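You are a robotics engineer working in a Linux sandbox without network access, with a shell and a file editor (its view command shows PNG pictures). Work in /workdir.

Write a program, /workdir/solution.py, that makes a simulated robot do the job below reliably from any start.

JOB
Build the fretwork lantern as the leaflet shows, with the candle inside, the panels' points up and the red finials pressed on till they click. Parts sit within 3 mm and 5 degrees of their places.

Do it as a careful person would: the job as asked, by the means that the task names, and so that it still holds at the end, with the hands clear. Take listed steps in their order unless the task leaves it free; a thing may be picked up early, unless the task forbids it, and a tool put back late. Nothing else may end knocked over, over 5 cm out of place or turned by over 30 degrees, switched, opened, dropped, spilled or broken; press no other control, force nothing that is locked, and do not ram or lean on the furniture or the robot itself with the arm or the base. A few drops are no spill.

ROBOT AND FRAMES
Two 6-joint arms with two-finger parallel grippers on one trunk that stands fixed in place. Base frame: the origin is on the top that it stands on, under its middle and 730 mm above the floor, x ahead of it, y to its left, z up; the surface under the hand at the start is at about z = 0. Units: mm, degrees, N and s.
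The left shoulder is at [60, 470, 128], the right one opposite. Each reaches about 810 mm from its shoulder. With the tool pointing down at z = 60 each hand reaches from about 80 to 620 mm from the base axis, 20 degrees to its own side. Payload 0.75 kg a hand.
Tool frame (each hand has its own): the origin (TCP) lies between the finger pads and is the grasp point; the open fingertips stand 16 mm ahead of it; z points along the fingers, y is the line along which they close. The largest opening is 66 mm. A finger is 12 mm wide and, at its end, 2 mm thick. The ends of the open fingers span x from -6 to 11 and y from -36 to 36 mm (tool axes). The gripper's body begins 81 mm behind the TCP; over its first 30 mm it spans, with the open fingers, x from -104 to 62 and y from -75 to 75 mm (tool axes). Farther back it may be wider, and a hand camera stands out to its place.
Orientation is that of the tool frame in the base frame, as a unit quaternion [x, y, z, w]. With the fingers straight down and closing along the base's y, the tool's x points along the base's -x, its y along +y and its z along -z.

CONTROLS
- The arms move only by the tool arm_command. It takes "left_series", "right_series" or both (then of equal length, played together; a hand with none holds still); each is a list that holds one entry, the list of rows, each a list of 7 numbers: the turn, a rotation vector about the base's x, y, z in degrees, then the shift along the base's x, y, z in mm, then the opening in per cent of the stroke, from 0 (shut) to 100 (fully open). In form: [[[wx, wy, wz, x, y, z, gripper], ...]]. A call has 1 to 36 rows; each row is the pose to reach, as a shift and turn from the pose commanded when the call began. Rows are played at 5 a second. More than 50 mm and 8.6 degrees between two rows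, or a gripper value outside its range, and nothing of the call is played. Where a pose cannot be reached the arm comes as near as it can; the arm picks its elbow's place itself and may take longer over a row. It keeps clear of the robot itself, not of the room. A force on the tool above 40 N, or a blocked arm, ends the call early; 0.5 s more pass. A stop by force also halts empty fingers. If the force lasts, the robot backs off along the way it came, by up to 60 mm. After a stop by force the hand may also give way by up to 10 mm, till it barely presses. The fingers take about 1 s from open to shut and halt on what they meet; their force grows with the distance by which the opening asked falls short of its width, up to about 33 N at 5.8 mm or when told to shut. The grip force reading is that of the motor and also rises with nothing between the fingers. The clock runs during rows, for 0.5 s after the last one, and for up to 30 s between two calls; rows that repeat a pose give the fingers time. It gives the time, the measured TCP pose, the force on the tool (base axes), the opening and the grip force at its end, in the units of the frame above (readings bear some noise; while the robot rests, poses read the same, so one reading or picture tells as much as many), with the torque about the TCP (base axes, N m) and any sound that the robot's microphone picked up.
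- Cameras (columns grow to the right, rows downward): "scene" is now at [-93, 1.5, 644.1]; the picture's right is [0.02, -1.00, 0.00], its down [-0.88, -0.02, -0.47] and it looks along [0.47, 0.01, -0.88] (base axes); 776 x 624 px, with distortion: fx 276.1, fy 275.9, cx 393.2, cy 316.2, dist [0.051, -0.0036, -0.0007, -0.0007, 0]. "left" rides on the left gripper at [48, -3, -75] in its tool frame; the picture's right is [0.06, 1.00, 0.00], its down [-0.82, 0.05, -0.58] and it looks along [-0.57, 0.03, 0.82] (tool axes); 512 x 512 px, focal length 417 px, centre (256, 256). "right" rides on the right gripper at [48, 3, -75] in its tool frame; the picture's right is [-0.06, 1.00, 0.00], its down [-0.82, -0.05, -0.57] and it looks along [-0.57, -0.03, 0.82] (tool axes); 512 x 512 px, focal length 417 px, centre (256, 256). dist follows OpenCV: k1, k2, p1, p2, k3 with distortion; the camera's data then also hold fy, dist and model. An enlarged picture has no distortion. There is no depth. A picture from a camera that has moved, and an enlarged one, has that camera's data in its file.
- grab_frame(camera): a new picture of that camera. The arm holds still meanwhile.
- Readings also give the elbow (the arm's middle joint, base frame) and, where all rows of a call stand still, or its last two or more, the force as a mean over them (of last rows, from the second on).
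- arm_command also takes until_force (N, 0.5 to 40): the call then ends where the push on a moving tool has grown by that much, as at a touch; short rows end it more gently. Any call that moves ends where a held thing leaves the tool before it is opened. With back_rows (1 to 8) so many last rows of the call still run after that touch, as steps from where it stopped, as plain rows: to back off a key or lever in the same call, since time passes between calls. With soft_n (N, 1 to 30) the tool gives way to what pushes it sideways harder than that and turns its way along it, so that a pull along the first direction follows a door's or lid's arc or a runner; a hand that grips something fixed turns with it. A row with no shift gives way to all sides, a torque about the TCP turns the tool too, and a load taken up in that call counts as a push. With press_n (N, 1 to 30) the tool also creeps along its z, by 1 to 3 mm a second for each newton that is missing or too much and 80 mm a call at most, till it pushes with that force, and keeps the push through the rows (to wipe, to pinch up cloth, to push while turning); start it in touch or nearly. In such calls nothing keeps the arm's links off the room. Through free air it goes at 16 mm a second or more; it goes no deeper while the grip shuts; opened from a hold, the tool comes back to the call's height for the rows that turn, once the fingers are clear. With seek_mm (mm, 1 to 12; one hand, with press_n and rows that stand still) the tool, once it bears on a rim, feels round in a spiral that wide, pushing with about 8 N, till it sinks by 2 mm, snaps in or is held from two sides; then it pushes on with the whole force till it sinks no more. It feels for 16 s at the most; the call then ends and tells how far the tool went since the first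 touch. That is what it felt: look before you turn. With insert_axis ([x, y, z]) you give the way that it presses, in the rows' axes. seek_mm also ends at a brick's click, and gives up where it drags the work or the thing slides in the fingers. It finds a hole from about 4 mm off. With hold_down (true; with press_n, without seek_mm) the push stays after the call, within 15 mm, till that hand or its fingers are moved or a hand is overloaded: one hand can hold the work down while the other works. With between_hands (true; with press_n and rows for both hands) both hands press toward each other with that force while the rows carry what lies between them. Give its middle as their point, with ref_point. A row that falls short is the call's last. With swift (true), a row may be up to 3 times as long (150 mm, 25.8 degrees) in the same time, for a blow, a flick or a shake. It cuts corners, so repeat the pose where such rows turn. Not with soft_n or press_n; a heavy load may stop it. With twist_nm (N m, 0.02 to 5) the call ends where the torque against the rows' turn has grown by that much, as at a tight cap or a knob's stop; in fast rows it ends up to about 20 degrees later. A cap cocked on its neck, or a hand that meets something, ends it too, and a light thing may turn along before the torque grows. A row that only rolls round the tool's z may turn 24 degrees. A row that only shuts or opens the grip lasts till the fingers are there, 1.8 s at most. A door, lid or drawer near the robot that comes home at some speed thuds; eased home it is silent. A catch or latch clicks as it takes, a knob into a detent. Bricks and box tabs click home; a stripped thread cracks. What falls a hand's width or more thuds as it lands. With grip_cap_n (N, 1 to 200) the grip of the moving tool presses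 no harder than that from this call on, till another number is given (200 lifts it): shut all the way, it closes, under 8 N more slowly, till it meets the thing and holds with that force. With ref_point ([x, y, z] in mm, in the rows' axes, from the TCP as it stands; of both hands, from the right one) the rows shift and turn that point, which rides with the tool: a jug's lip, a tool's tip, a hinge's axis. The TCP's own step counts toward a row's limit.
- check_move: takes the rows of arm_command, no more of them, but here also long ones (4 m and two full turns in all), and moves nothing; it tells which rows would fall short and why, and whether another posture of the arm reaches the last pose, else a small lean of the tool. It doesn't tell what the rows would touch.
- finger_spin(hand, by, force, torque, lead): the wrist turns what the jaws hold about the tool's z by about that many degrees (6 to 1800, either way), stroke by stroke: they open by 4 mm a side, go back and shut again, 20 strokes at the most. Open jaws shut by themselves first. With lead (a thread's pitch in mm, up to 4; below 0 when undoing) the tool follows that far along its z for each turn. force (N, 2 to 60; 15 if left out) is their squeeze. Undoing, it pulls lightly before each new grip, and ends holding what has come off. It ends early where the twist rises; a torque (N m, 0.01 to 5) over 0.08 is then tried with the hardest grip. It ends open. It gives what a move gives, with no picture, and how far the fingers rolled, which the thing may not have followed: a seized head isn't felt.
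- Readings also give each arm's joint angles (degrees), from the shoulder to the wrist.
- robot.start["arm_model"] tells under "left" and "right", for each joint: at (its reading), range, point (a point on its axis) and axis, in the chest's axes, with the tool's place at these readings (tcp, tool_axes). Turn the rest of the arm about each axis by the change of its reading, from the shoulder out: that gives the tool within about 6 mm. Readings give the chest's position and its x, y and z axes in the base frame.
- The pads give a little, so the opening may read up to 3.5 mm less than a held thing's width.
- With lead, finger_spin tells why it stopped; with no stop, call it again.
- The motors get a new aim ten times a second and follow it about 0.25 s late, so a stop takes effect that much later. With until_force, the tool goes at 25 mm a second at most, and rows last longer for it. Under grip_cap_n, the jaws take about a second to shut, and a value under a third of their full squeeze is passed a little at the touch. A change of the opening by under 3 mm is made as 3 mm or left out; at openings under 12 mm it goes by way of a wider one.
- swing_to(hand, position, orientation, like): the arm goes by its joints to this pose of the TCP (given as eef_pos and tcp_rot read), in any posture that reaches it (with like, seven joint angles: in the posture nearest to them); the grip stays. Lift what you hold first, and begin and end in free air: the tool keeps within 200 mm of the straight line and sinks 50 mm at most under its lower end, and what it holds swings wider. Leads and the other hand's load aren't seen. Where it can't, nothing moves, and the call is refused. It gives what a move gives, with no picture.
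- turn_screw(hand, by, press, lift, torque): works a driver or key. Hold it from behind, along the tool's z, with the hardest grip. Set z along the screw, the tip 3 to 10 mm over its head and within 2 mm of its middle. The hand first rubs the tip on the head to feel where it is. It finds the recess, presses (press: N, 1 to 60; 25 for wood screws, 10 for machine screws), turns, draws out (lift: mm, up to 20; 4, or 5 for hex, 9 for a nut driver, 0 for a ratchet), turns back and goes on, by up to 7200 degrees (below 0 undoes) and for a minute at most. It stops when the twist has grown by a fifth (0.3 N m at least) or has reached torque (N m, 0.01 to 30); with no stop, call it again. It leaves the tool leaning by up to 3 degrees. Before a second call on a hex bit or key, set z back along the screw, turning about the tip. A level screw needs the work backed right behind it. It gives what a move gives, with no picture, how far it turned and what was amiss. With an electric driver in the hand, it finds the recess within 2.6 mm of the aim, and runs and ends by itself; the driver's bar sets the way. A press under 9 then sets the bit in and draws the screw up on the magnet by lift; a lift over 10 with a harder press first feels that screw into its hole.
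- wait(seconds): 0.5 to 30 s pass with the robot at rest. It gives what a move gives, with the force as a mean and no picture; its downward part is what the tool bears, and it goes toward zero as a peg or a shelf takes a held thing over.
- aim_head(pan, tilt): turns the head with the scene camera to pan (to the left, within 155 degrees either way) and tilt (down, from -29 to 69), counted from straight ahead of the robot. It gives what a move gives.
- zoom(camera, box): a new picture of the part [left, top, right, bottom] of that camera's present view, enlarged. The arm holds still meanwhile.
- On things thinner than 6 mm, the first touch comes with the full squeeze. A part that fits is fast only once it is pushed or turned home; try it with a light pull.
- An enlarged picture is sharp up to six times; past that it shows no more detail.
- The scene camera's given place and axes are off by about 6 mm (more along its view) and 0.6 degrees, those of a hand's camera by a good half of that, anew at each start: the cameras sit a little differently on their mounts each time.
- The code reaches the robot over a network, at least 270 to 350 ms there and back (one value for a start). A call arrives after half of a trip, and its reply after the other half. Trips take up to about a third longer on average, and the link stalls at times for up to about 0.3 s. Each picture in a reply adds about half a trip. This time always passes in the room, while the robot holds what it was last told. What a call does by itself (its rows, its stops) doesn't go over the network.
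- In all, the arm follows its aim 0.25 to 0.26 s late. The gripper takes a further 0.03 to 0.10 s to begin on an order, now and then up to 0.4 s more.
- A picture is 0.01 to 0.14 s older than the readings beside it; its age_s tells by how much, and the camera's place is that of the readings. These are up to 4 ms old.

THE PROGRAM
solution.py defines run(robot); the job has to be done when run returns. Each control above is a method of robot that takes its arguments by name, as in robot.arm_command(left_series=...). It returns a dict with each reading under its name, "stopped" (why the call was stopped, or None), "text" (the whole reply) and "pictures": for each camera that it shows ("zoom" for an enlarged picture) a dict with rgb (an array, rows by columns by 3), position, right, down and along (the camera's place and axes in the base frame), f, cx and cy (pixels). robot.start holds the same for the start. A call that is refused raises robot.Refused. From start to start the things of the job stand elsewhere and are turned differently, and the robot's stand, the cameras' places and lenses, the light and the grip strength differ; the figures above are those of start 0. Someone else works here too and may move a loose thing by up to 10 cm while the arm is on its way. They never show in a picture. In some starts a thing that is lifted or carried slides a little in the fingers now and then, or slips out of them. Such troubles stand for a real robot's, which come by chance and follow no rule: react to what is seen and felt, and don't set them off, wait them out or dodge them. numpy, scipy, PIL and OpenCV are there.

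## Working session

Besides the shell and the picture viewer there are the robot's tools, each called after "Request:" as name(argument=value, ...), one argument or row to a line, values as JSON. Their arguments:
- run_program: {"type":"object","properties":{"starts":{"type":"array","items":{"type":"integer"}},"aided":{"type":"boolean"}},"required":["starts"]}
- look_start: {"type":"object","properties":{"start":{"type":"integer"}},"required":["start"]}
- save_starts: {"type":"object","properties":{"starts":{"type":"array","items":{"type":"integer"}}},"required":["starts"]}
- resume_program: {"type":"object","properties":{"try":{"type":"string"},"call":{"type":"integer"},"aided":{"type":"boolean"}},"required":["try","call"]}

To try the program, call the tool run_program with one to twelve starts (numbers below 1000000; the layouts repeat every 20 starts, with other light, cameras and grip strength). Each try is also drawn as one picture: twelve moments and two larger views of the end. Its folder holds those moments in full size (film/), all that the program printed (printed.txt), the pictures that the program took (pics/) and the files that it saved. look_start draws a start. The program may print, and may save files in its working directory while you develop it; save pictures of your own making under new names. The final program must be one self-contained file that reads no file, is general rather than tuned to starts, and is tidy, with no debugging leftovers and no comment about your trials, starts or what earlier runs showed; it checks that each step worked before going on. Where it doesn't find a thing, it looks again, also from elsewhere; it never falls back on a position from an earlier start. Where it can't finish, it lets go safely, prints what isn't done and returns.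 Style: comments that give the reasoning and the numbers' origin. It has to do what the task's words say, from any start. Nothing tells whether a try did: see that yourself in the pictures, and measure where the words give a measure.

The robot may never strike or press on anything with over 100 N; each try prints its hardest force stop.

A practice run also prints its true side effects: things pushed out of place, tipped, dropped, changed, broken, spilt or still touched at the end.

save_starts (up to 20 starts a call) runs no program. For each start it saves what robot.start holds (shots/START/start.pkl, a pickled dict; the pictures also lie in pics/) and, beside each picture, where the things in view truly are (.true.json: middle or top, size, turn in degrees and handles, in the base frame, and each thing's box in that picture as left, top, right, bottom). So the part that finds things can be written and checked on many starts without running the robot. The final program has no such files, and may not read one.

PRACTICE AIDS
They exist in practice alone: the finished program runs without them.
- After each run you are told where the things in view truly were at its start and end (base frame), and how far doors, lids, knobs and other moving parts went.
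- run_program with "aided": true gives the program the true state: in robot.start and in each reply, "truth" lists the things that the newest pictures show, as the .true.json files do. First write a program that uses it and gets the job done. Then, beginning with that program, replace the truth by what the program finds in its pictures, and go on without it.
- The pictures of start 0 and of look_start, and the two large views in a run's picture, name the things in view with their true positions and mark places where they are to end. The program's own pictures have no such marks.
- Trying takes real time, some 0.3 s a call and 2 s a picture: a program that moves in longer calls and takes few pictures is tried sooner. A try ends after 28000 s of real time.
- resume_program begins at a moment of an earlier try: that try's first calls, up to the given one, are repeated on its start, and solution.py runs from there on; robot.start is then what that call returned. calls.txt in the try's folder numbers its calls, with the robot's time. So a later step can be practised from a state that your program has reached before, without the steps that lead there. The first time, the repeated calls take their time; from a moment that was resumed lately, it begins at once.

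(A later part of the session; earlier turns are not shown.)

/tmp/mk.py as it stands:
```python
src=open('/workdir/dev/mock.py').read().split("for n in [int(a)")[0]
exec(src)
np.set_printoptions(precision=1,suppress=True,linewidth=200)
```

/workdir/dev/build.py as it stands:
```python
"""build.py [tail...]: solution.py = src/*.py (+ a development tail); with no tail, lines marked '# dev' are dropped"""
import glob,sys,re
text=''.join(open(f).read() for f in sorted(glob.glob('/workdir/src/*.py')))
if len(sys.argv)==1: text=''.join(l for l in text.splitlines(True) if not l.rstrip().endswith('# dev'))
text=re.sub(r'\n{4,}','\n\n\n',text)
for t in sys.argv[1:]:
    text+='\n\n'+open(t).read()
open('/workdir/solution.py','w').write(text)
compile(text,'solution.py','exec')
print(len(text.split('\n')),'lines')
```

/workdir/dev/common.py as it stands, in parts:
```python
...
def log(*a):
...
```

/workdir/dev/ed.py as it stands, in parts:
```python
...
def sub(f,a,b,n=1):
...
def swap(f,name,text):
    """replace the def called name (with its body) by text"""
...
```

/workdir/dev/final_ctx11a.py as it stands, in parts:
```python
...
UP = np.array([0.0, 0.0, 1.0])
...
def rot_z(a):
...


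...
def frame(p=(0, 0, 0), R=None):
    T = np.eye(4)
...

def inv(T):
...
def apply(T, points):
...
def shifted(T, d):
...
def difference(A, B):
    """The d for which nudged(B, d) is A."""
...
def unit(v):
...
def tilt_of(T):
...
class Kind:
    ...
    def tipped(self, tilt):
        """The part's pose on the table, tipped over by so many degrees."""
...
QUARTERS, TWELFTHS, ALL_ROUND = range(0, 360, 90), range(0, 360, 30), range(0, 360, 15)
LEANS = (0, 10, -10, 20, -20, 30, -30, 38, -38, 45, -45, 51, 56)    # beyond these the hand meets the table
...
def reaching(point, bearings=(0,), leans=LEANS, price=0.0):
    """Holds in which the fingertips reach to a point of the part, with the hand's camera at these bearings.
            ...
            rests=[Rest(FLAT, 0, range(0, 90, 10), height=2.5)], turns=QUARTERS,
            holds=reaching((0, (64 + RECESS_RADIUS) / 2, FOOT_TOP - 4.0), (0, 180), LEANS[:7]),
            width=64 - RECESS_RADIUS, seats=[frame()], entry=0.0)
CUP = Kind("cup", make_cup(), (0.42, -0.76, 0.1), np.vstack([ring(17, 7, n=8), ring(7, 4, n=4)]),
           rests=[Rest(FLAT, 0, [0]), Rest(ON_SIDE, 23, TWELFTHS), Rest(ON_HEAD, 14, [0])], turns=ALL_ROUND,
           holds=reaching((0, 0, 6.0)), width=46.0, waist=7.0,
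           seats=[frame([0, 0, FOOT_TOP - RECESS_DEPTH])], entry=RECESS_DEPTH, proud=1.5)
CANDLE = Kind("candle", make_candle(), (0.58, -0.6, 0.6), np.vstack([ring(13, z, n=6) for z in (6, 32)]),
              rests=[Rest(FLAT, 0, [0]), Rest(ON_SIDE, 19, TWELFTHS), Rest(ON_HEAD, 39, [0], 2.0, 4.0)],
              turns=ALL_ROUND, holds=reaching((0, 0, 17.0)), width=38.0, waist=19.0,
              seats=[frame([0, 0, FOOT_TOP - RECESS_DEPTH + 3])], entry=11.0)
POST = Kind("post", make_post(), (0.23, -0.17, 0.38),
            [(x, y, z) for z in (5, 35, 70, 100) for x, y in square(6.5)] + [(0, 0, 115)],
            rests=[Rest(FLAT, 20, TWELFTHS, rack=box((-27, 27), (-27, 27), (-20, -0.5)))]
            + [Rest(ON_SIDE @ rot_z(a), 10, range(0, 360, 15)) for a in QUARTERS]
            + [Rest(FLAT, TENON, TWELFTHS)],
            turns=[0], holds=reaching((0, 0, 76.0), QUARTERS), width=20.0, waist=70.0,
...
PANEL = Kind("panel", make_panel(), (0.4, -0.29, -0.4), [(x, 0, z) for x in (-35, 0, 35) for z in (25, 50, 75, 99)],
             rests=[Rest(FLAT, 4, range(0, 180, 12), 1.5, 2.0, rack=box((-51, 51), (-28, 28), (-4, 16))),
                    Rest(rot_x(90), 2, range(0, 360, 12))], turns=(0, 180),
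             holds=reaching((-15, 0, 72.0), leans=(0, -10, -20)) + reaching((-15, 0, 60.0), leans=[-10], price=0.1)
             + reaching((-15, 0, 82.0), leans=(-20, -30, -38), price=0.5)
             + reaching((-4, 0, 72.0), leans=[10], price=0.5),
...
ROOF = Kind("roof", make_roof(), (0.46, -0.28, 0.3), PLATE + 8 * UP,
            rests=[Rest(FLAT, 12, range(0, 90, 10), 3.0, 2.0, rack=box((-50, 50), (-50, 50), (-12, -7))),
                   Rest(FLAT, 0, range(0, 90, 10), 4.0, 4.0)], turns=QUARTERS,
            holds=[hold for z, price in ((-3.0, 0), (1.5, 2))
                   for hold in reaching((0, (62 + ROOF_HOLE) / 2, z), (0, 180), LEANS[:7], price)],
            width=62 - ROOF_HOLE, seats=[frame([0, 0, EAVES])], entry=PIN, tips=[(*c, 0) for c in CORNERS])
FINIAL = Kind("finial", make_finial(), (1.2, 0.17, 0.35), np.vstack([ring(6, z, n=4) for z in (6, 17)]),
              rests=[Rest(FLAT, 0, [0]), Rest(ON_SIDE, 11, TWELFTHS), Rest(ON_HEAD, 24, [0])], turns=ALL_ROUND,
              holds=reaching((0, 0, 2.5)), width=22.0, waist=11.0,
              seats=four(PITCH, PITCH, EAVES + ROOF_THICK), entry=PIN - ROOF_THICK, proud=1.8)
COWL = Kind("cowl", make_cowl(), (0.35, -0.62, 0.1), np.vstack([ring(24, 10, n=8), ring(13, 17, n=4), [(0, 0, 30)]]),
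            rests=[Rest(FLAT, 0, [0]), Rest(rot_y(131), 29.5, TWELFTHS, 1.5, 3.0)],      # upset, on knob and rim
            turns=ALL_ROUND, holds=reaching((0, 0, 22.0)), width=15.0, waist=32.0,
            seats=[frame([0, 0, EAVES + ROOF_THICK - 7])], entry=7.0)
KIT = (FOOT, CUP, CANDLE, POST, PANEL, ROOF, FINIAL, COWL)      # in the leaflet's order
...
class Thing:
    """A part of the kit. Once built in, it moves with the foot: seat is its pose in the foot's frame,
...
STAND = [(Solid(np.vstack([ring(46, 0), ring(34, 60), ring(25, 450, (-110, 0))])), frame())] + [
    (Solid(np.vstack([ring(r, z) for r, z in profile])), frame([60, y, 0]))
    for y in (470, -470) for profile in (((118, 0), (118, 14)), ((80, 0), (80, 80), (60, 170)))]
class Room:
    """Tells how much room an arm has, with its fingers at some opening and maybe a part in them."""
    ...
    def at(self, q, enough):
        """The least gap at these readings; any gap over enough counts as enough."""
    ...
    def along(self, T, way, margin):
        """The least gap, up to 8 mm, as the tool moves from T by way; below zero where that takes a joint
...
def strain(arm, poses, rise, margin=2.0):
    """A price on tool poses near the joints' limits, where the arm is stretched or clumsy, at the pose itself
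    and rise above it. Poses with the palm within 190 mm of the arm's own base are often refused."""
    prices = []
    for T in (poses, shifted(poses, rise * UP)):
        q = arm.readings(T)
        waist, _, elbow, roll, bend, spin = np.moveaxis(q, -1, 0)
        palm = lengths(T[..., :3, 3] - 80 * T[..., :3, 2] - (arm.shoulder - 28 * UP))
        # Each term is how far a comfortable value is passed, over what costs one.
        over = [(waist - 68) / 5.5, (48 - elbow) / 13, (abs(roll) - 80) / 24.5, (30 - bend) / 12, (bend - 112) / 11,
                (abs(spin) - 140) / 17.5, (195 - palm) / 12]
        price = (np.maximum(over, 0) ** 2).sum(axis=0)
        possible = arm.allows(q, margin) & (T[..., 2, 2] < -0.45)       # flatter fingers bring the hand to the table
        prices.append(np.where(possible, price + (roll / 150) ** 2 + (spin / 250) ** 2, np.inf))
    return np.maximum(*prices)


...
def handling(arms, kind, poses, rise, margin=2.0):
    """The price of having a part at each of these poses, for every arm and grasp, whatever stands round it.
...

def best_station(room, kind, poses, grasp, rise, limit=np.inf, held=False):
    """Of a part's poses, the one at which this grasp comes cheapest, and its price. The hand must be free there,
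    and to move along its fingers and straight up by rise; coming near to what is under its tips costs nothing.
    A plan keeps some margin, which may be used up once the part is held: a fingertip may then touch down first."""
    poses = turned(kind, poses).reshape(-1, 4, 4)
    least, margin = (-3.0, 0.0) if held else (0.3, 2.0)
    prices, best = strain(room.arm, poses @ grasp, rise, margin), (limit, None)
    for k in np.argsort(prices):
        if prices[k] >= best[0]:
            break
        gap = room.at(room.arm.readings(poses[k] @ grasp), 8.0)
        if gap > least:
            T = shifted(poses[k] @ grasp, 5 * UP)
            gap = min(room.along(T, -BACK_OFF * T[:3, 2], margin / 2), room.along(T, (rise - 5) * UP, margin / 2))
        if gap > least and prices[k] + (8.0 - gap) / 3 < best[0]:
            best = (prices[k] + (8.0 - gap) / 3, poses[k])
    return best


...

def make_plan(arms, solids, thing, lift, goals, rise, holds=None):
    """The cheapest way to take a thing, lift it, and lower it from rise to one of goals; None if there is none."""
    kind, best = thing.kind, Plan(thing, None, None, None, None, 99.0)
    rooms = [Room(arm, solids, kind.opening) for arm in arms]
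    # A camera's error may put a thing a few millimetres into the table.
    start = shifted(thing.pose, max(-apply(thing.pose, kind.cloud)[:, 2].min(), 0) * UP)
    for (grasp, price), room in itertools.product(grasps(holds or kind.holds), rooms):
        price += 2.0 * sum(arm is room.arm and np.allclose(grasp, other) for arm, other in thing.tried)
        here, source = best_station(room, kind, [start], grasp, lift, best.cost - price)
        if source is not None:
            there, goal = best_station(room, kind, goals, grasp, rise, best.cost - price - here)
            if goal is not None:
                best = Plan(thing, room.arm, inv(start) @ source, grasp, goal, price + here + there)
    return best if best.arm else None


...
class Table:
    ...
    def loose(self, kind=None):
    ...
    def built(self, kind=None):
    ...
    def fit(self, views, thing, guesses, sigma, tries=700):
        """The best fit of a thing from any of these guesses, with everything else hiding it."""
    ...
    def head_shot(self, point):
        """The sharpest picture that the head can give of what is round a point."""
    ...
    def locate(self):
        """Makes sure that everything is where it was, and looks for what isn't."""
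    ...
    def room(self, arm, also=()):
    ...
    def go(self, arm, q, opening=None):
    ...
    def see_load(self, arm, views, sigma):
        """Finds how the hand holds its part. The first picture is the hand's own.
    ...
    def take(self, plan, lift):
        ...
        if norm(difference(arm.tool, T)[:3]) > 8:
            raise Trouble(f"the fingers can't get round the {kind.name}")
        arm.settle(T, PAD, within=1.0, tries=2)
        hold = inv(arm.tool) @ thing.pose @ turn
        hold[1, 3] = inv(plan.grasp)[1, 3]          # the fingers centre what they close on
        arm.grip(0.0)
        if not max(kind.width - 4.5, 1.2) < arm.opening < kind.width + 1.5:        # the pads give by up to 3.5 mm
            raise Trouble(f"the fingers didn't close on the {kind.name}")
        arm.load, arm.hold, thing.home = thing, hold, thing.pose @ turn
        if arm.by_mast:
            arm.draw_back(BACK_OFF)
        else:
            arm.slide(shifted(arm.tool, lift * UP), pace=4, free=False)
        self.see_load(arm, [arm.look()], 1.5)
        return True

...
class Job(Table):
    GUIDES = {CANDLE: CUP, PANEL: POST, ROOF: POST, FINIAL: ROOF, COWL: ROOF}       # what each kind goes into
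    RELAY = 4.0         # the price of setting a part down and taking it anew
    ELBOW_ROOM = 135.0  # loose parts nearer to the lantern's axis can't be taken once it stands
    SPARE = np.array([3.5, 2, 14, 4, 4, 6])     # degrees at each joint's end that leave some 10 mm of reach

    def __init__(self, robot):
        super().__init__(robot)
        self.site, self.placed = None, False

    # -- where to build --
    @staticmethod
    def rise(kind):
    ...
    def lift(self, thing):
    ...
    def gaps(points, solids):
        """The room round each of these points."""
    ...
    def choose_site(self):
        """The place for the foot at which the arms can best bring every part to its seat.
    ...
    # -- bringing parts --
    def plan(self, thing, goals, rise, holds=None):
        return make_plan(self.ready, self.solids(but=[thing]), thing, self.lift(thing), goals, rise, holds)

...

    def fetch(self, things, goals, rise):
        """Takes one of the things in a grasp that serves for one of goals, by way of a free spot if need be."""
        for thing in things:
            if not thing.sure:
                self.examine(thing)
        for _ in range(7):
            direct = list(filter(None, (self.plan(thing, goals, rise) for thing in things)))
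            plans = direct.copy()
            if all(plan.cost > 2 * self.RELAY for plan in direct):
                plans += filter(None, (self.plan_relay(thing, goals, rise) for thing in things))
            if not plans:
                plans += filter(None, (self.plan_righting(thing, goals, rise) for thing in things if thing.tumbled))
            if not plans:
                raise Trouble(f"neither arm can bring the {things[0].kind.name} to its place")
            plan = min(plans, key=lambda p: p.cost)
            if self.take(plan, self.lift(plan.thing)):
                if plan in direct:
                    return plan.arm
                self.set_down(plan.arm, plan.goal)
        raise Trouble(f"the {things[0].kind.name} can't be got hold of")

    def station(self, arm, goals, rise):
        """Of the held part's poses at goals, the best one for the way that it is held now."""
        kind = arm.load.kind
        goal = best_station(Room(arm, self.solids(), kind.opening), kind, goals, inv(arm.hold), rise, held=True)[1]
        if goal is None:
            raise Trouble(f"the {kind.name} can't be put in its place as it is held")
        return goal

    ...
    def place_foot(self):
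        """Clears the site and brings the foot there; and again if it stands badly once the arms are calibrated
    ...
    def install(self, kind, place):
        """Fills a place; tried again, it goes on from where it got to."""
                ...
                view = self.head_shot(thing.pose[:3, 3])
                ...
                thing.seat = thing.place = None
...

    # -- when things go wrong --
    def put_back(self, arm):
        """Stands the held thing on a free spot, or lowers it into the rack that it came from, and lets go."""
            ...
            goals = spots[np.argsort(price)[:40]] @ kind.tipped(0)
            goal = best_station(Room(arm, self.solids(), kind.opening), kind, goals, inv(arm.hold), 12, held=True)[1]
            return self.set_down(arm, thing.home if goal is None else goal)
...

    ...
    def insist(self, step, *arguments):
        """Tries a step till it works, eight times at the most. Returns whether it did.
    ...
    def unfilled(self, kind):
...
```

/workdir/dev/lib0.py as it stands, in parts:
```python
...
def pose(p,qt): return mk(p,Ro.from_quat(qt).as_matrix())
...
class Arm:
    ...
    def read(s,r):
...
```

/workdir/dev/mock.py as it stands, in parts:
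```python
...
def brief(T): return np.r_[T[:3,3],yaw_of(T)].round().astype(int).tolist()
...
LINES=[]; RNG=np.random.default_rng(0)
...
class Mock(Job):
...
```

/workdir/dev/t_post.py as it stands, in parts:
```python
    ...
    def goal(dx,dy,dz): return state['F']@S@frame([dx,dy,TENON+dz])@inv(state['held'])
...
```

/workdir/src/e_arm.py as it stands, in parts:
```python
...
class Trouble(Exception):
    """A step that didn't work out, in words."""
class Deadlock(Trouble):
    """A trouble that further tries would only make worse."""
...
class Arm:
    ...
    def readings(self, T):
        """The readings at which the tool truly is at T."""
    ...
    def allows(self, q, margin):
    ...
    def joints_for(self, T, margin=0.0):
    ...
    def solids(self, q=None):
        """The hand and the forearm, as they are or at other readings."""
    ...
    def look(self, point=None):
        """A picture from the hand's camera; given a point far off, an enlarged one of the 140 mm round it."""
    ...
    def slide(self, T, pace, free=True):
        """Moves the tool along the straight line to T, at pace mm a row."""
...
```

```bash
cd /workdir && cut -c1-520 runs/034_start15/printed.txt | tail -n +2; tail -n 5 runs/040_start15/printed.txt | cut -c1-400
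```

```text
right [-69. -99.  25.] [ 0.  0. -1.] [109.  17. 107.   0.  55. -71.] right hand would fall short: row 1 (row 1: the arm would meet the robot's body; short by 261.0 mm and 114.0 degrees; no clear posture reaches the last pose from here)
right [-69. -99.  25.] [ 0.  0. -1.] [109.  17. 107.   0.  55.  19.] right hand would fall short: row 1 (row 1: the arm would meet the robot's body; short by 264.0 mm and 57.0 degrees; no clear posture reaches the last pose from here)
right [-69. -99.  25.] [-0.5   0.   -0.87] [  94.   18.  114.   39.   53. -110.] right hand would fall short: row 1 (row 1: the arm would meet the robot's body; short by 168.0 mm and 74.0 degrees; no clear posture reaches the last pose from here)
right [-69. -99.  25.] [-0.66 -0.24 -0.71] [  89.   28.  103.   44.   74. -133.] right hand would fall short: row 1 (row 1: the arm would meet the robot's body; short by 262.0 mm and 104.0 degrees; no clear posture reaches the last pose from here)
right [-69. -99.  25.] [-0.78 -0.28 -0.56] [  86.   33.  101.   50.   81. -138.] right hand would fall short: row 1 (row 1: the arm would meet the robot's body; short by 262.0 mm and 104.0 degrees; no clear posture reaches the last pose from here)
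right [-69. -99.  25.] [-0.61  0.35 -0.71] [  91.   13.  131.   79.   38. -125.] right hand would fall short: row 1 (row 1: the arm would meet the robot's body; short by 178.0 mm and 66.0 degrees; no clear posture reaches the last pose from here)
right [-69. -99.  25.] [ 0.    0.71 -0.71] [ 119.    8.  139. -110.   22.  134.] right hand would fall short: row 1 (row 1: the arm would meet the robot's body; short by 285.0 mm and 69.0 degrees; no clear posture reaches the last pose from here)
right [  10. -275.   25.] [ 0.  0. -1.] [104. -14. 148.   0.  46.  14.] right hand would fall short: row 1 (row 1: the arm would meet the robot's body; short by 184.0 mm and 39.0 degrees; no clear posture reaches the last pose from here; it does with the tool turned by [0.0, 30.0, 0.0] degrees about the base axes)
right [  10. -275.   25.] [ 0.  0. -1.] [104. -14. 148.   0.  46. -76.] right hand would fall short: row 1 (row 1: the arm would meet the robot's body; short by 182.0 mm and 77.0 degrees; no clear posture reaches the last pose from here; it does with the tool turned by [0.0, 30.0, -1.0] degrees about the base axes)
right [  10. -275.   25.] [-0.5   0.   -0.87] [  76.   -8.  150.   37.   53. -131.] every row is in reach
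right [  10. -275.   25.] [-0.71  0.   -0.71] [  65.    1.  149.   46.   62. -149.] right hand would fall short: row 1 (row 1: joint 6 at its end (1 is at the shoulder); short by 147.0 mm and 62.0 degrees; another posture of the arm reaches the last pose)
left [ 23. 234.  35.] [ 0.  0. -1.] [  99.   -9.  140.    0.   48. -133.] left hand would fall short: row 1 (row 1: the arm would meet the robot's body; short by 122.0 mm and 41.0 degrees; no clear posture reaches the last pose from here; it does with the tool turned by [-18.0, 24.0, 0.0] degrees about the base axes)
left [ 23. 234.  35.] [ 0.  0. -1.] [ 99.  -9. 140.   0.  48.  47.] left hand would fall short: row 1 (row 1: the arm would meet the robot's body; short by 122.0 mm and 17.0 degrees; no clear posture reaches the last pose from here; it does with the tool turned by [-18.0, 24.0, 0.0] degrees about the base axes)
left [ 85. 226.  35.] [ 0.  0. -1.] [ 84.  -7. 139.   0.  49. 122.] left hand would fall short: row 1 (row 1: the arm would meet the robot's body; short by 51.0 mm and 5.0 degrees; no clear posture reaches the last pose from here; it does with the tool turned by [-9.0, 12.0, 0.0] degrees about the base axes)
left [ 85. 226.  35.] [ 0.  0. -1.] [ 84.  -7. 139.   0.  49. -58.] left hand would fall short: row 1 (row 1: the arm would meet the robot's body; short by 44.0 mm and 19.0 degrees; no clear posture reaches the last pose from here; it does with the tool turned by [-9.0, 12.0, 0.0] degrees about the base axes)
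left [ 85. 226.  35.] [-0.2  -0.16 -0.97] [ 73. -10. 144.  21.  43. -84.] every row is in reach
left [ 31. 296.  35.] [ 0.  0. -1.] [ 99. -21. 151.   0.  49. 137.] left hand would fall short: row 1 (row 1: the arm would meet the robot's body; short by 98.0 mm and 11.0 degrees; no clear posture reaches the last pose from here; it does with the tool turned by [4.0, 30.0, 0.0] degrees about the base axes)
left [ 93. 288.  35.] [ 0.  0. -1.] [  80.  -19.  150.    0.   49. -152.] left hand would fall short: row 1 (row 1: joint 6 at its end (1 is at the shoulder); short by 54.0 mm and 21.0 degrees; no clear posture reaches the last pose from here; it does with the tool turned by [-15.0, 2.0, 0.0] degrees about the base axes)
(33, 101, 50, 81, 0) 72.0 [ 126. -267.  347.] [193. -62. 139.] [ 29. -78.  26.] right hand would fall short: row 3, 4, 5, 6, 7, 8, 9, 10, 11, 12, 13, 14, 15, 16, 17, 18, 19, 20, 21, 22, 23, 24, 25, 26, 27, 28, 29 (row 3: the arm would meet the robot'
(33, 110, 75, 80, 0) 68.0 [ 140. -272.  347.] [ 208. -105.  108.] [ 24. -52.  49.] right hand would fall short: row 2, 3, 4, 5, 6, 7, 8, 9, 10, 11, 12, 13, 14, 15, 16, 17, 18, 19, 20, 21, 22, 23, 24, 25, 26, 27, 28, 29 (row 2: the arm would meet the rob
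(20, 130, 80, 70, 0) 78.0 [  93. -315.  390.] [ 124. -168.  130.] [ -55. -124.   54.] right hand would fall short: row 8, 9, 10, 11, 12, 13, 14, 15, 16, 17, 18, 19, 20, 21, 22, 23, 24, 25, 26, 27, 28, 29 (row 8: the arm would meet the robot's body; short b
(5, 140, 60, 60, 0) 78.0 [  78. -386.  422.] [ 114. -218.  176.] [ -36. -200.   45.] right hand would fall short: row 8, 9, 10, 11, 12, 13, 14, 15, 16, 17, 18, 19, 20, 21, 22, 23, 24, 25, 26, 27, 28, 29 (row 8: the arm would meet the robot's body; short b
(45, 85, 70, 90, 0) 68.0 [ 155. -234.  298.] [241. -21. 105.] [51.  8. 53.] right hand would fall short: row 2, 3, 4, 5, 6, 7, 8, 9, 10, 11, 12, 13, 14, 15, 16, 17, 18, 19, 20, 21, 22, 23, 24, 25, 26, 27, 28, 29 (row 2: the arm would meet the rob
```

```bash
cd /workdir && cat dev/ed.py && cat > /tmp/e1.py <<'E'
exec(open('/workdir/dev/ed.py').read())
sub('h_plan','limit=np.inf, held=False):','limit=np.inf, tight=False):')
sub('h_plan','''    A plan keeps some margin, which may be used up once the part is held: a fingertip may then touch down first."""''',
 '''    A plan keeps some margin. A tight one uses that up, as when the part is already held, or can't be had otherwise."""''')
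sub('h_plan','(-3.0, 0.0) if held else','(-3.0, 0.0) if tight else')
sub('h_plan','def make_plan(arms, solids, thing, lift, goals, rise, holds=None):','def make_plan(arms, solids, thing, lift, goals, rise, holds=None, tight=False):')
sub('h_plan','grasp, lift, best.cost - price)','grasp, lift, best.cost - price, tight)')
sub('j_job','''    def plan(self, thing, goals, rise, holds=None):
        return make_plan(self.ready, self.solids(but=[thing]), thing, self.lift(thing), goals, rise, holds)''',
'''    def plan(self, thing, goals, rise, holds=None, tight=False):
        return make_plan(self.ready, self.solids(but=[thing]), thing, self.lift(thing), goals, rise, holds, tight)''')
sub('j_job','''            if not plans:
                raise Trouble(f"neither arm''','''            if not plans:
                plans = direct = list(filter(None, (self.plan(thing, goals, rise, tight=True) for thing in things)))
            if not plans:
                raise Trouble(f"neither arm''')
sub('j_job','rise, held=True)','rise, tight=True)')
sub('j_job','12, held=True)','12, tight=True)')
sub('c_parts','FOOT_TOP - 4.0), (0, 180), LEANS[:7]),','FOOT_TOP - 4.0), (0, 180), LEANS[:7] + (15, -15)),')
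E
python3 /tmp/e1.py && grep -n "held=" src/*.py; python3 dev/mock.py -v 15 2>&1 | grep -v carried | head -60
```

```text
import re
def sub(f,a,b,n=1):
    p='/workdir/'+(f if '/' in f else 'src/'+f.replace('.py','')+'.py'); s=open(p).read()
    assert s.count(a)>=1,(f,a)
    assert n is None or s.count(a)==n,(f,a,s.count(a))
    open(p,'w').write(s.replace(a,b))
def swap(f,name,text):
    """replace the def called name (with its body) by text"""
    p='/workdir/'+(f if '/' in f else 'src/'+f.replace('.py','')+'.py'); L=open(p).read().split('\n')
    i=[k for k,l in enumerate(L) if re.match(r'\s*def %s\('%name,l)]; assert len(i)==1,(name,i); i=i[0]
    ind=len(L[i])-len(L[i].lstrip()); j=i+1
    while j<len(L) and (not L[j].strip() or len(L[j])-len(L[j].lstrip())>ind): j+=1
    while not L[j-1].strip(): j-=1
    if not text.strip():
        while j<len(L) and not L[j].strip(): j+=1
    open(p,'w').write('\n'.join(L[:i]+(text.strip('\n').split('\n') if text.strip() else [])+L[j:]))
site [260, 60, 0, 80] [inf, 9.5, 19.5] foot [58, 261, 0, 128]
finial ASIDE left 4.8 lean 0 [254, 89, 0, -59] [430, 100, 0, -45]
foot direct left 4.8 lean 15 [58, 261, 0, -142] [260, 60, 0, -100]
site [260, 60, 0, -100] [4.3, 6.3, 16.3] foot [260, 60, 0, -100]
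cup direct left 0.0 lean 0 [267, -46, 0, -69] [260, 60, 19, -70]
candle direct right 0.2 lean 10 [199, -188, 0, 62] [260, 60, 20, 95]
post direct left 0.0 lean 0 [173, 228, 20, -90] [297, 7, 22, -100]
post direct left 0.1 lean 0 [173, 336, 20, 0] [313, 97, 22, -10]
post direct left 0.0 lean 0 [173, 282, 20, 90] [223, 113, 22, 80]
post direct left 0.7 lean 0 [173, 174, 20, 0] [207, 23, 22, 170]
panel direct left 0.5 lean 0 [303, 322, 4, 0] [305, 52, 22, -100]
   lookout -1.35 [ 164.75 -185.79   80.95] 9
panel direct left 0.3 lean 10 [303, 268, 4, 0] [268, 105, 22, -10]
   lookout -1.8 [ -62.03 -255.38   61.88] 33
panel direct left 0.5 lean 0 [303, 218, 4, 0] [215, 68, 22, -100]
   lookout -1.51 [ 241.04 -181.01  112.08] 20
panel direct left 0.6 lean 10 [303, 168, 4, 0] [252, 15, 22, 170]
   lookout -1.81 [ -48.64 -247.96   77.25] 28
roof direct right 0.1 lean 0 [343, -154, 12, 179] [260, 60, 127, 170]
finial direct left 0.3 lean 0 [430, 100, 0, -45] [297, 7, 139, -70]
finial direct right 2.4 lean 30 [140, -104, 0, 115] [313, 97, 139, 65]
15 site [260, 60, 0, 80] [inf, 9.5, 19.5] foot [58, 261, 0, 128] site [260, 60, 0, -100] [4.3, 6.3, 16.3] foot [260, 60, 0, -100] 5/27s FAIL neither arm can bring the finial to its place  
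     fin+L:4.8/0 fooL:4.8/15 cupL:0.0/0 canR:0.2/10 posL:0.0/0 posL:0.1/0 posL:0.0/0 posL:0.7/0 panL:0.5/0 panL:0.3/10 panL:0.5/0 panL:0.6/10 rooR:0.1/0 finL:0.3/0 finR:2.4/30 
     -1.35 9; -1.8 33; -1.51 20; -1.81 28;
```

```bash
cd /workdir && cat > /tmp/e2.py <<'E'
exec(open('/workdir/dev/ed.py').read())
sub('h_plan','''        possible = arm.allows(q, margin) & (T[..., 2, 2] < -0.45)       # flatter fingers bring the hand to the table
''','''        possible = arm.allows(q, margin) & ((T[..., 2, 2] < -0.45) | (T[..., 2, 3] > 65))     # else the table is met
''')
E
python3 /tmp/e2.py; cat > /tmp/r1.py <<'E'
exec(open('/tmp/mk.py').read())
j=Mock(15)
j.things.append(Thing(FINIAL,frame([10,-275,0]),FINIAL.standing))
j.choose_site(); j.place_foot()
for kind in KIT[1:4]:
    for place in kind.seats: j.install(kind,place)
print([l for l in LINES if 'ASIDE' in l or 'site' in l])
import pickle
f=[t for t in j.loose(FINIAL) if t.pose[0,3]<-50][0]
for t in j.loose():
    if t.kind.round:
        t0=time.time(); p=make_plan(j.arms,STAND+j.racks,t,12,[t.pose],12); print(t.kind.name,brief(t.pose),p and round(p.cost,1),round(time.time()-t0,2))
for a in range(-75,16,15):
    way=rot_z(a)[:,0]
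    print('bearing',a,[round(float(handling(j.arms,FINIAL,[shifted(f.pose,way*d)],12).min()),1) for d in (60,80,100,120,140)])
    for top in (76,96):
      for tilt in (25,35,45,55):
        behind=frame(f.pose[:3,3]-way*31+4*UP,rot_z(a))
        goals=[behind@POST.tipped(tilt)@frame(R=rot_z(r)) for r in QUARTERS]
        t0=time.time()
        ps=[p for p in (j.plan(post,goals,30,reaching((0,0,top),QUARTERS)) for post in j.built(POST)) if p]
        if ps:
            p=min(ps,key=lambda p:p.cost); T=p.goal@p.grasp
            print('   ',top,tilt,p.arm.name,round(p.cost,1),'lean',round(180-tilt_of(p.grasp)),T[:3,3],p.arm.readings(T),'mast gap',round(Room(p.arm,STAND,20).at(p.arm.readings(T),60),1),round(time.time()-t0,1))
E
python3 /tmp/r1.py
```

```text
['site [260, 60, 0, 80] [inf, 9.9, 19.9] foot [58, 261, 0, 128]', 'finial ASIDE left 4.8 lean 0 [254, 89, 0, -59] [430, 100, 0, -45]', 'site [260, 60, 0, -100] [4.6, 6.6, 16.6] foot [260, 60, 0, -100]']
cowl [195, -318, 0, 153] 0.0 0.02
finial [430, 100, 0, -45] 0.5 0.26
finial [-69, -99, 0, 172] None 0.01
finial [140, -104, 0, 70] 1.5 0.11
finial [10, -275, 0, 0] 3.7 0.03
bearing -75 [inf, inf, inf, 5.1, 4.3]
bearing -60 [inf, inf, 4.0, 2.6, 2.2]
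bearing -45 [inf, 4.1, 2.7, 2.1, 1.6]
bearing -30 [inf, 3.6, 2.4, 1.7, 1.2]
    76 45 right 9.2 lean 45 [ -34.8 -118.7   81.5] [  72.7   26.1  138.8  102.3   86.7 -165.3] mast gap 13.5 1.3
    76 55 right 3.6 lean 20 [ -28.7 -122.3   71.4] [  72.7   16.8  139.7   95.5   71.2 -155.7] mast gap 27.5 1.2
    96 35 right 9.3 lean 51 [ -34.6 -118.8  109.1] [  72.8   16.8  139.7  100.2   81.3 -156.8] mast gap 47.2 1.0
    96 45 right 3.6 lean 30 [ -24.  -125.    98.3] [  71.5   10.9  139.8   92.5   71.3 -149.5] mast gap 54.4 0.8
    96 55 right 1.5 lean 10 [ -13.6 -131.    77.9] [ 71.5   8.4 139.5  85.4  63.   35.8] mast gap 2.0 0.7
bearing -15 [4.7, 3.6, 2.4, 1.7, 1.2]
    76 45 right 4.8 lean 38 [ -31.5 -109.1   82.9] [  72.1   25.9  126.1   84.2   85.2 -151.9] mast gap 25.7 1.2
    76 55 right 2.2 lean 20 [ -24.  -111.1   71.4] [  71.7   23.   126.2   79.4   78.8 -148.6] mast gap 27.5 1.0
    96 35 right 5.7 lean 45 [ -31.2 -109.1  110.2] [  72.3   19.2  126.2   82.1   83.3 -145.2] mast gap 46.4 1.0
    96 45 right 1.9 lean 20 [ -17.6 -112.8   93.3] [ 72.6  13.9 125.4  71.4  72.8  43. ] mast gap 17.4 0.8
    96 55 right 1.1 lean 10 [ -10.  -114.8   84.2] [  71.2   15.4  125.6   70.9   73.1 -139. ] mast gap 53.4 0.7
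bearing 0 [inf, 3.7, 2.5, 1.9, 1.4]
    76 55 right 3.3 lean 30 [-21.  -99.   69.8] [  72.4   35.7  110.7   72.5   95.4 -148. ] mast gap 9.4 1.0
    96 45 right 3.1 lean 30 [-17.  -99.   98.3] [  72.7   26.2  111.3   67.2   90.2 -139.8] mast gap 30.1 0.9
    96 55 right 1.7 lean 20 [ -6.1 -99.   82.9] [  71.1   28.8  110.5   66.1   90.4 -142. ] mast gap 32.7 0.8
bearing 15 [inf, 4.2, 2.9, 2.4, 1.8]
```

```bash
cd /workdir && cat dev/common.py dev/t_run.py && cat > /tmp/e3.py <<'E'
exec(open('/workdir/dev/ed.py').read())
sub('i_cell','''        arm.load, arm.hold, thing.home = thing, hold, thing.pose @ turn
''','''        arm.load, arm.hold, thing.home = thing, hold, thing.pose @ turn
        thing.seat, thing.place, thing.done = None, None, False
''')
sub('j_job','''    def fetch(self, things, goals, rise):''','''    def fetch(self, things, goals, rise, holds=None):''')
sub('j_job','''(self.plan(thing, goals, rise) for thing in things)''','''(self.plan(thing, goals, rise, holds) for thing in things)''')
sub('j_job','''plans = direct = list(filter(None, (self.plan(thing, goals, rise, tight=True) for thing in things)))''',
 '''plans = direct = list(filter(None, (self.plan(t, goals, rise, holds, tight=True) for t in things)))''')
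sub('j_job','''    # -- when things go wrong --
''','''    # -- parts out of reach --
    def strays(self):
        """The small parts that neither hand could take, even with nothing else on the table."""
        stood = {thing: Thing(thing.kind, frame([*thing.pose[:2, 3], 0]), thing.kind.standing)
                 for thing in self.loose() if thing.kind.round}
        return [thing for thing, same in stood.items() if not make_plan(self.arms, STAND, same, 12, [same.pose], 12)]

    def rakes(self, thing):
        """Poses of a post behind a thing, from which a stroke draws it into reach along a free way.
        The post leans over the thing, which keeps that from tipping."""
        kind = thing.kind
        starts = np.array([frame([*thing.pose[:2, 3], 0], rot_z(a)) for a in ALL_ROUND])
        ways = starts[:, None] @ np.array([frame([x, 0, 0]) for x in np.linspace(-50, self.STROKE - 10, 12)])
        free = self.gaps(ways[..., :3, 3] + 10 * UP, self.solids(but=[thing])).min(axis=1) > kind.radius + 10
        price = np.where(free, handling(self.ready, kind, ways[:, -1], 12).min(axis=1), np.inf)
        return [start @ frame([-kind.radius - 20, 0, 4]) @ POST.tipped(tilt) @ frame(R=rot_z(roll))
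                for start in starts[price < price.min() + 1.5] for tilt in (35, 45) for roll in QUARTERS]

    def rake(self, thing):
        """Draws a thing nearer with a post, which is held high up to reach the farther."""
        goals = self.rakes(thing)
        if not goals:
            raise Deadlock(f"the {thing.kind.name} can't be drawn into reach")
        arm = self.busy or self.fetch(self.loose(POST) or self.built(POST), goals, 30, reaching((0, 0, 88.0), QUARTERS))
        goal = self.station(arm, goals, 30)
        way = unit(goal[:3, 2] * (1, 1, 0))
        self.go(arm, arm.joints_for(shifted(goal, 30 * UP) @ inv(arm.hold)))
        self.see_load(arm, [arm.look()], 0.5)
        if self.room(arm).along(shifted(goal, 30 * UP) @ inv(arm.hold), self.STROKE * way, 0.0) < 0:
            raise Trouble(f"there is no room to draw the {thing.kind.name} nearer")
        for move in (0 * way, self.STROKE * way, (self.STROKE - 10) * way + 30 * UP):
            arm.slide(shifted(goal, move) @ inv(arm.hold), pace=4, free=False)
            v = self.head_shot(apply(arm.carried, (0, 0, 0))); f = self.fit([v], arm.load, [arm.carried], [4, 4, 2, 1, 1, 1]); log('   raking', brief(arm.carried), round(tilt_of(arm.carried), 1), round(f.support, 2), difference(f.pose, arm.carried), arm.q)  # dev

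    def rake_in(self):
        """Borrows a post from the lantern, draws a part that is out of reach nearer with it, and puts it back."""
        for thing in self.strays()[:1]:
            self.rake(thing)
        for place in self.unfilled(POST):
            self.install(POST, place)
        self.locate()
        for thing in self.strays():
            raise Trouble(f"the {thing.kind.name} is still out of reach")

    # -- when things go wrong --
''')
sub('j_job','''    SPARE = np.array''','''    STROKE = 120.0      # how far a part that is out of reach is raked at one go
    SPARE = np.array''')
swap('j_job','build','''
    def fill(self, *kinds):
        return all(self.insist(self.install, kind, place) for kind in kinds for place in self.unfilled(kind))

    def build(self):
        for step in (self.find_foot, self.find_kit, self.place_foot):
            if step.__name__ in self.__dict__.setdefault('steps', []): continue  # dev
            self.steps.append(step.__name__)  # dev
            if not self.insist(step):
                return
        if self.fill(CUP, CANDLE, POST):
            if self.strays():       # once the panels are in, no post can be borrowed
                self.insist(self.rake_in)
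            self.fill(POST, PANEL, ROOF, FINIAL, COWL)
''')
E
python3 /tmp/e3.py; python3 dev/build.py && python3 dev/lint.py -a; cat dev/resume.txt
```

```text
# ---- development helpers ----
import pickle,time,sys,os
np.set_printoptions(precision=2,suppress=True,linewidth=200)
class Counted:
    def __init__(s,robot,n=0): s.__dict__.update(r=robot,n=n,start=robot.start,Refused=robot.Refused,clock=0.)
    def __getattr__(s,k):
        def call(**a):
            s.n+=1; r=getattr(s.r,k)(**a); s.clock=r.get('clock',s.clock)
            odd=[l for l in r['text'].split('\n') if not l.startswith(('left_','right_','chest','head','clock','left joints allow','right joints allow','stops so far'))] if k not in('zoom','grab_frame') else []
            if odd or r['stopped']: log('   !',k,r['stopped'],odd)
            s.last=r
            return r
        return call
ROBOT=[None]
def log(*a):
    with open('log.txt','a') as f: print('%d %.0f'%(ROBOT[0].n,ROBOT[0].clock),*a,file=f)
class Pk(pickle.Pickler):
    def persistent_id(s,o):
        if isinstance(o,Counted): return 'robot'
        if isinstance(o,Kind): return o.name
        if isinstance(o,Rest): return [(k.name,i) for k in KIT for i,r in enumerate(k.rests+k.leanings) if r is o][0]
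        if isinstance(o,type) and o.__name__ in globals() and globals()[o.__name__] is o: return '#'+o.__name__
class Un(pickle.Unpickler):
    def persistent_load(s,i):
        K={k.name:k for k in KIT}
        return ROBOT[0] if i=='robot' else (K[i[0]].rests+K[i[0]].leanings)[i[1]] if isinstance(i,tuple) else globals()[i[1:]] if i[0]=='#' else K[i]
def checkpoint(job,name):
    with open('cp_%s.pkl'%name,'wb') as f: Pk(f).dump((ROBOT[0].n,job))
    log('checkpoint',name)
def begin(robot,cls):
    ROBOT[0]=Counted(robot)
    if robot.start['clock']>0:
        n,job=Un(open(open('/workdir/dev/resume.txt').read().strip(),'rb')).load(); ROBOT[0].n=n
        return job
    return cls(ROBOT[0])
def brief(T): return np.r_[T[:3,3],to_rotvec(T[:3,:3])].round(1).tolist()
_overview=overview
def overview(robot):
    v=_overview(robot); pickle.dump(dict(rgb=cv2.imencode('.png',v.rgb)[1],position=v.pose[:3,3],right=v.pose[:3,0],down=v.pose[:3,1],along=v.pose[:3,2],f=v.f,cx=v.centre[0]+.5,cy=v.centre[1]+.5),open('ov%d.pkl'%ROBOT[0].n,'wb')); return v
_fit_pose=fit_pose
FITS=[]
_vi=View.__init__
def _v(self,p):
    _vi(self,p); self.n=ROBOT[0].n
View.__init__=_v
DRAW=[True]
def fit_pose(views,shape,guess,sigma,others=(),tries=1500):
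    f=_fit_pose(views,shape,guess,sigma,others,tries)
    if views[0].rgb.shape[1]<1000:
        name=next((k.name for k in KIT if k.shape is shape),'lantern'); each=[]
        for v in views:
            m=Matches(v,shape,f.pose,others,np.eye(6)*1e-3)
            if not m.count: each.append('-'); continue
            hit=((np.abs(m.offset)<2*np.hypot(.55,.1*m.scale)[:,None])&(m.strength>.25)).any(axis=1)
            each.append('%d:%d/%d'%(v.n,hit.sum(),m.count))
            if not DRAW[0] or (name=='lantern' and np.ndim(sigma)==1 and sigma[2]<.1): continue
            if not hasattr(v,'drawn'): v.drawn=cv2.resize(v.rgb,None,fx=1.5,fy=1.5,interpolation=cv2.INTER_CUBIC)
            for u,h in zip(m.uv,hit): cv2.circle(v.drawn,tuple(int(x) for x in np.round(((u+.5)*1.5-.5)*16)),16,(0,255,255) if h else (255,0,255),-1,cv2.LINE_AA,4)
            os.makedirs('fit',exist_ok=True); cv2.imwrite('fit/%04d.jpg'%v.n,v.drawn[...,::-1])
        with open('fits.txt','a') as o: print(views[0].n,name,'%.2f'%f.support,*each,'moved',difference(f.pose,guess),'sd',f.sigma,file=o)
    return f
_play=Arm.play
def _p(self,aims):
    try: _play(self,aims)
    finally:
        with open('plays.txt','a') as f: print(ROBOT[0].n,self.side,*self.aim.round(3),*self.q.round(3),*self.reply[self.name+'_wrist_force'],*self.reply[self.name+'_torque'],file=f)
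Arm.play=_p
def run(robot):
    job=begin(robot,Job)
    try: job.build()
    finally:
        job.finish(); log('END cpu',time.process_time())
2393 lines
attribute? 137 hull.equations
attribute? 138 hull.simplices
attribute? 2365 contextlib.suppress
attribute? 137 hull.equations
unused: []
long: []
/workdir/runs/048_start90/cp_install10.pkl
```

```bash
cd /workdir && python3 dev/build.py dev/common.py dev/t_run.py
```

```text
2498 lines
```

Request:
run_program(
  starts=[15,35],
)

```text
start 15: the program ran to its end; ended at 1754 s after 787 calls; force stops 0; side effects: none; picture: runs/054_start15/film.png
truly, at the start (base frame, mm): lantern foot middle [58.0, 261.0, 11.0], turned 128.0 degrees; grooved post middle [173.0, 336.0, 75.0], turned 0.0 degrees; fretwork panel middle [303.0, 322.0, 56.0], turned 0.0 degrees; grooved post middle [173.0, 282.0, 75.0], turned 90.0 degrees; fretwork panel middle [303.0, 268.0, 56.0], turned 0.0 degrees; grooved post middle [173.0, 228.0, 75.0], turned -90.0 degrees; fretwork panel middle [303.0, 218.0, 56.0], turned 0.0 degrees; grooved post middle [173.0, 174.0, 75.0], turned 0.0 degrees; fretwork panel middle [303.0, 168.0, 56.0], turned 0.0 degrees; brass candle cup middle [267.0, -46.0, 7.0], turned -84.0 degrees; votive candle middle [199.0, -188.0, 20.0], turned -133.0 degrees; lantern roof middle [343.0, -154.0, 17.0], turned -91.0 degrees; brass cowl middle [195.0, -318.0, 20.0], turned 153.0 degrees; wooden finial middle [254.0, 89.0, 12.0], turned 61.0 degrees; wooden finial middle [-69.0, -99.0, 12.0], turned 172.0 degrees; wooden finial middle [140.0, -104.0, 12.0], turned 70.0 degrees
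truly, at the end (base frame, mm): lantern foot middle [272.0, 56.0, 11.0], turned 170.0 degrees; grooved post middle [235.0, 110.0, 77.0], turned 80.0 degrees; grooved post middle [310.0, 3.0, 77.0], turned -100.0 degrees; fretwork panel middle [227.0, 65.0, 74.0], turned -100.0 degrees; grooved post middle [219.0, 19.0, 77.0], turned 170.0 degrees; lantern roof middle [273.0, 57.0, 132.0], turned 170.0 degrees; brass cowl middle [273.0, 57.0, 150.0], turned 98.0 degrees; wooden finial middle [310.0, 3.0, 149.0], turned -33.0 degrees; wooden finial middle [219.0, 19.0, 149.0], turned 168.0 degrees; wooden finial middle [326.0, 94.0, 149.0], turned 15.0 degrees; wooden finial middle [235.0, 110.0, 149.0], turned -101.0 degrees
Trouble: the finial isn't where it was.
Trouble: the panel has swung round in the fingers.
Trouble: the right arm was stopped: stopped in row 9 (right hand): the held thing left the tool; the commanded pose is now the measured one.
The lantern is built.

start 35: the program ran to its end; ended at 1711 s after 771 calls; force stops 0; side effects: none; picture: runs/054_start35/film.png
truly, at the start (base frame, mm): lantern foot middle [58.0, 261.0, 11.0], turned 128.0 degrees; grooved post middle [173.0, 336.0, 75.0], turned 0.0 degrees; fretwork panel middle [303.0, 322.0, 56.0], turned 0.0 degrees; grooved post middle [173.0, 282.0, 75.0], turned 90.0 degrees; fretwork panel middle [303.0, 268.0, 56.0], turned 0.0 degrees; grooved post middle [173.0, 228.0, 75.0], turned -90.0 degrees; fretwork panel middle [303.0, 218.0, 56.0], turned 0.0 degrees; grooved post middle [173.0, 174.0, 75.0], turned 0.0 degrees; fretwork panel middle [303.0, 168.0, 56.0], turned 0.0 degrees; brass candle cup middle [267.0, -46.0, 7.0], turned -84.0 degrees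; votive candle middle [199.0, -188.0, 20.0], turned -133.0 degrees; lantern roof middle [343.0, -154.0, 17.0], turned -91.0 degrees; brass cowl middle [195.0, -318.0, 20.0], turned 153.0 degrees; wooden finial middle [254.0, 89.0, 12.0], turned 61.0 degrees; wooden finial middle [-69.0, -99.0, 12.0], turned 172.0 degrees; wooden finial middle [140.0, -104.0, 12.0], turned 70.0 degrees
truly, at the end (base frame, mm): lantern foot middle [251.0, 62.0, 11.0], turned -100.0 degrees; grooved post middle [198.0, 25.0, 77.0], turned 170.0 degrees; fretwork panel middle [296.0, 55.0, 74.0], turned -99.0 degrees; grooved post middle [289.0, 9.0, 77.0], turned -99.0 degrees; grooved post middle [213.0, 116.0, 77.0], turned 80.0 degrees; fretwork panel middle [206.0, 71.0, 74.0], turned -100.0 degrees; votive candle middle [252.0, 63.0, 40.0], turned -97.0 degrees; lantern roof middle [251.0, 63.0, 132.0], turned 171.0 degrees; brass cowl middle [251.0, 64.0, 150.0], turned 114.0 degrees; wooden finial middle [198.0, 25.0, 149.0], turned 84.0 degrees; wooden finial middle [213.0, 116.0, 149.0], turned 93.0 degrees; wooden finial middle [289.0, 9.0, 149.0], turned -101.0 degrees; wooden finial middle [304.0, 100.0, 149.0], turned -115.0 degrees
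Trouble: the lantern isn't where it was.
Trouble: the left arm was stopped: stopped in row 6 (left hand): the held thing left the tool; the commanded pose is now the measured one.
Trouble: the finial has swung round in the fingers.
The lantern is built.
```

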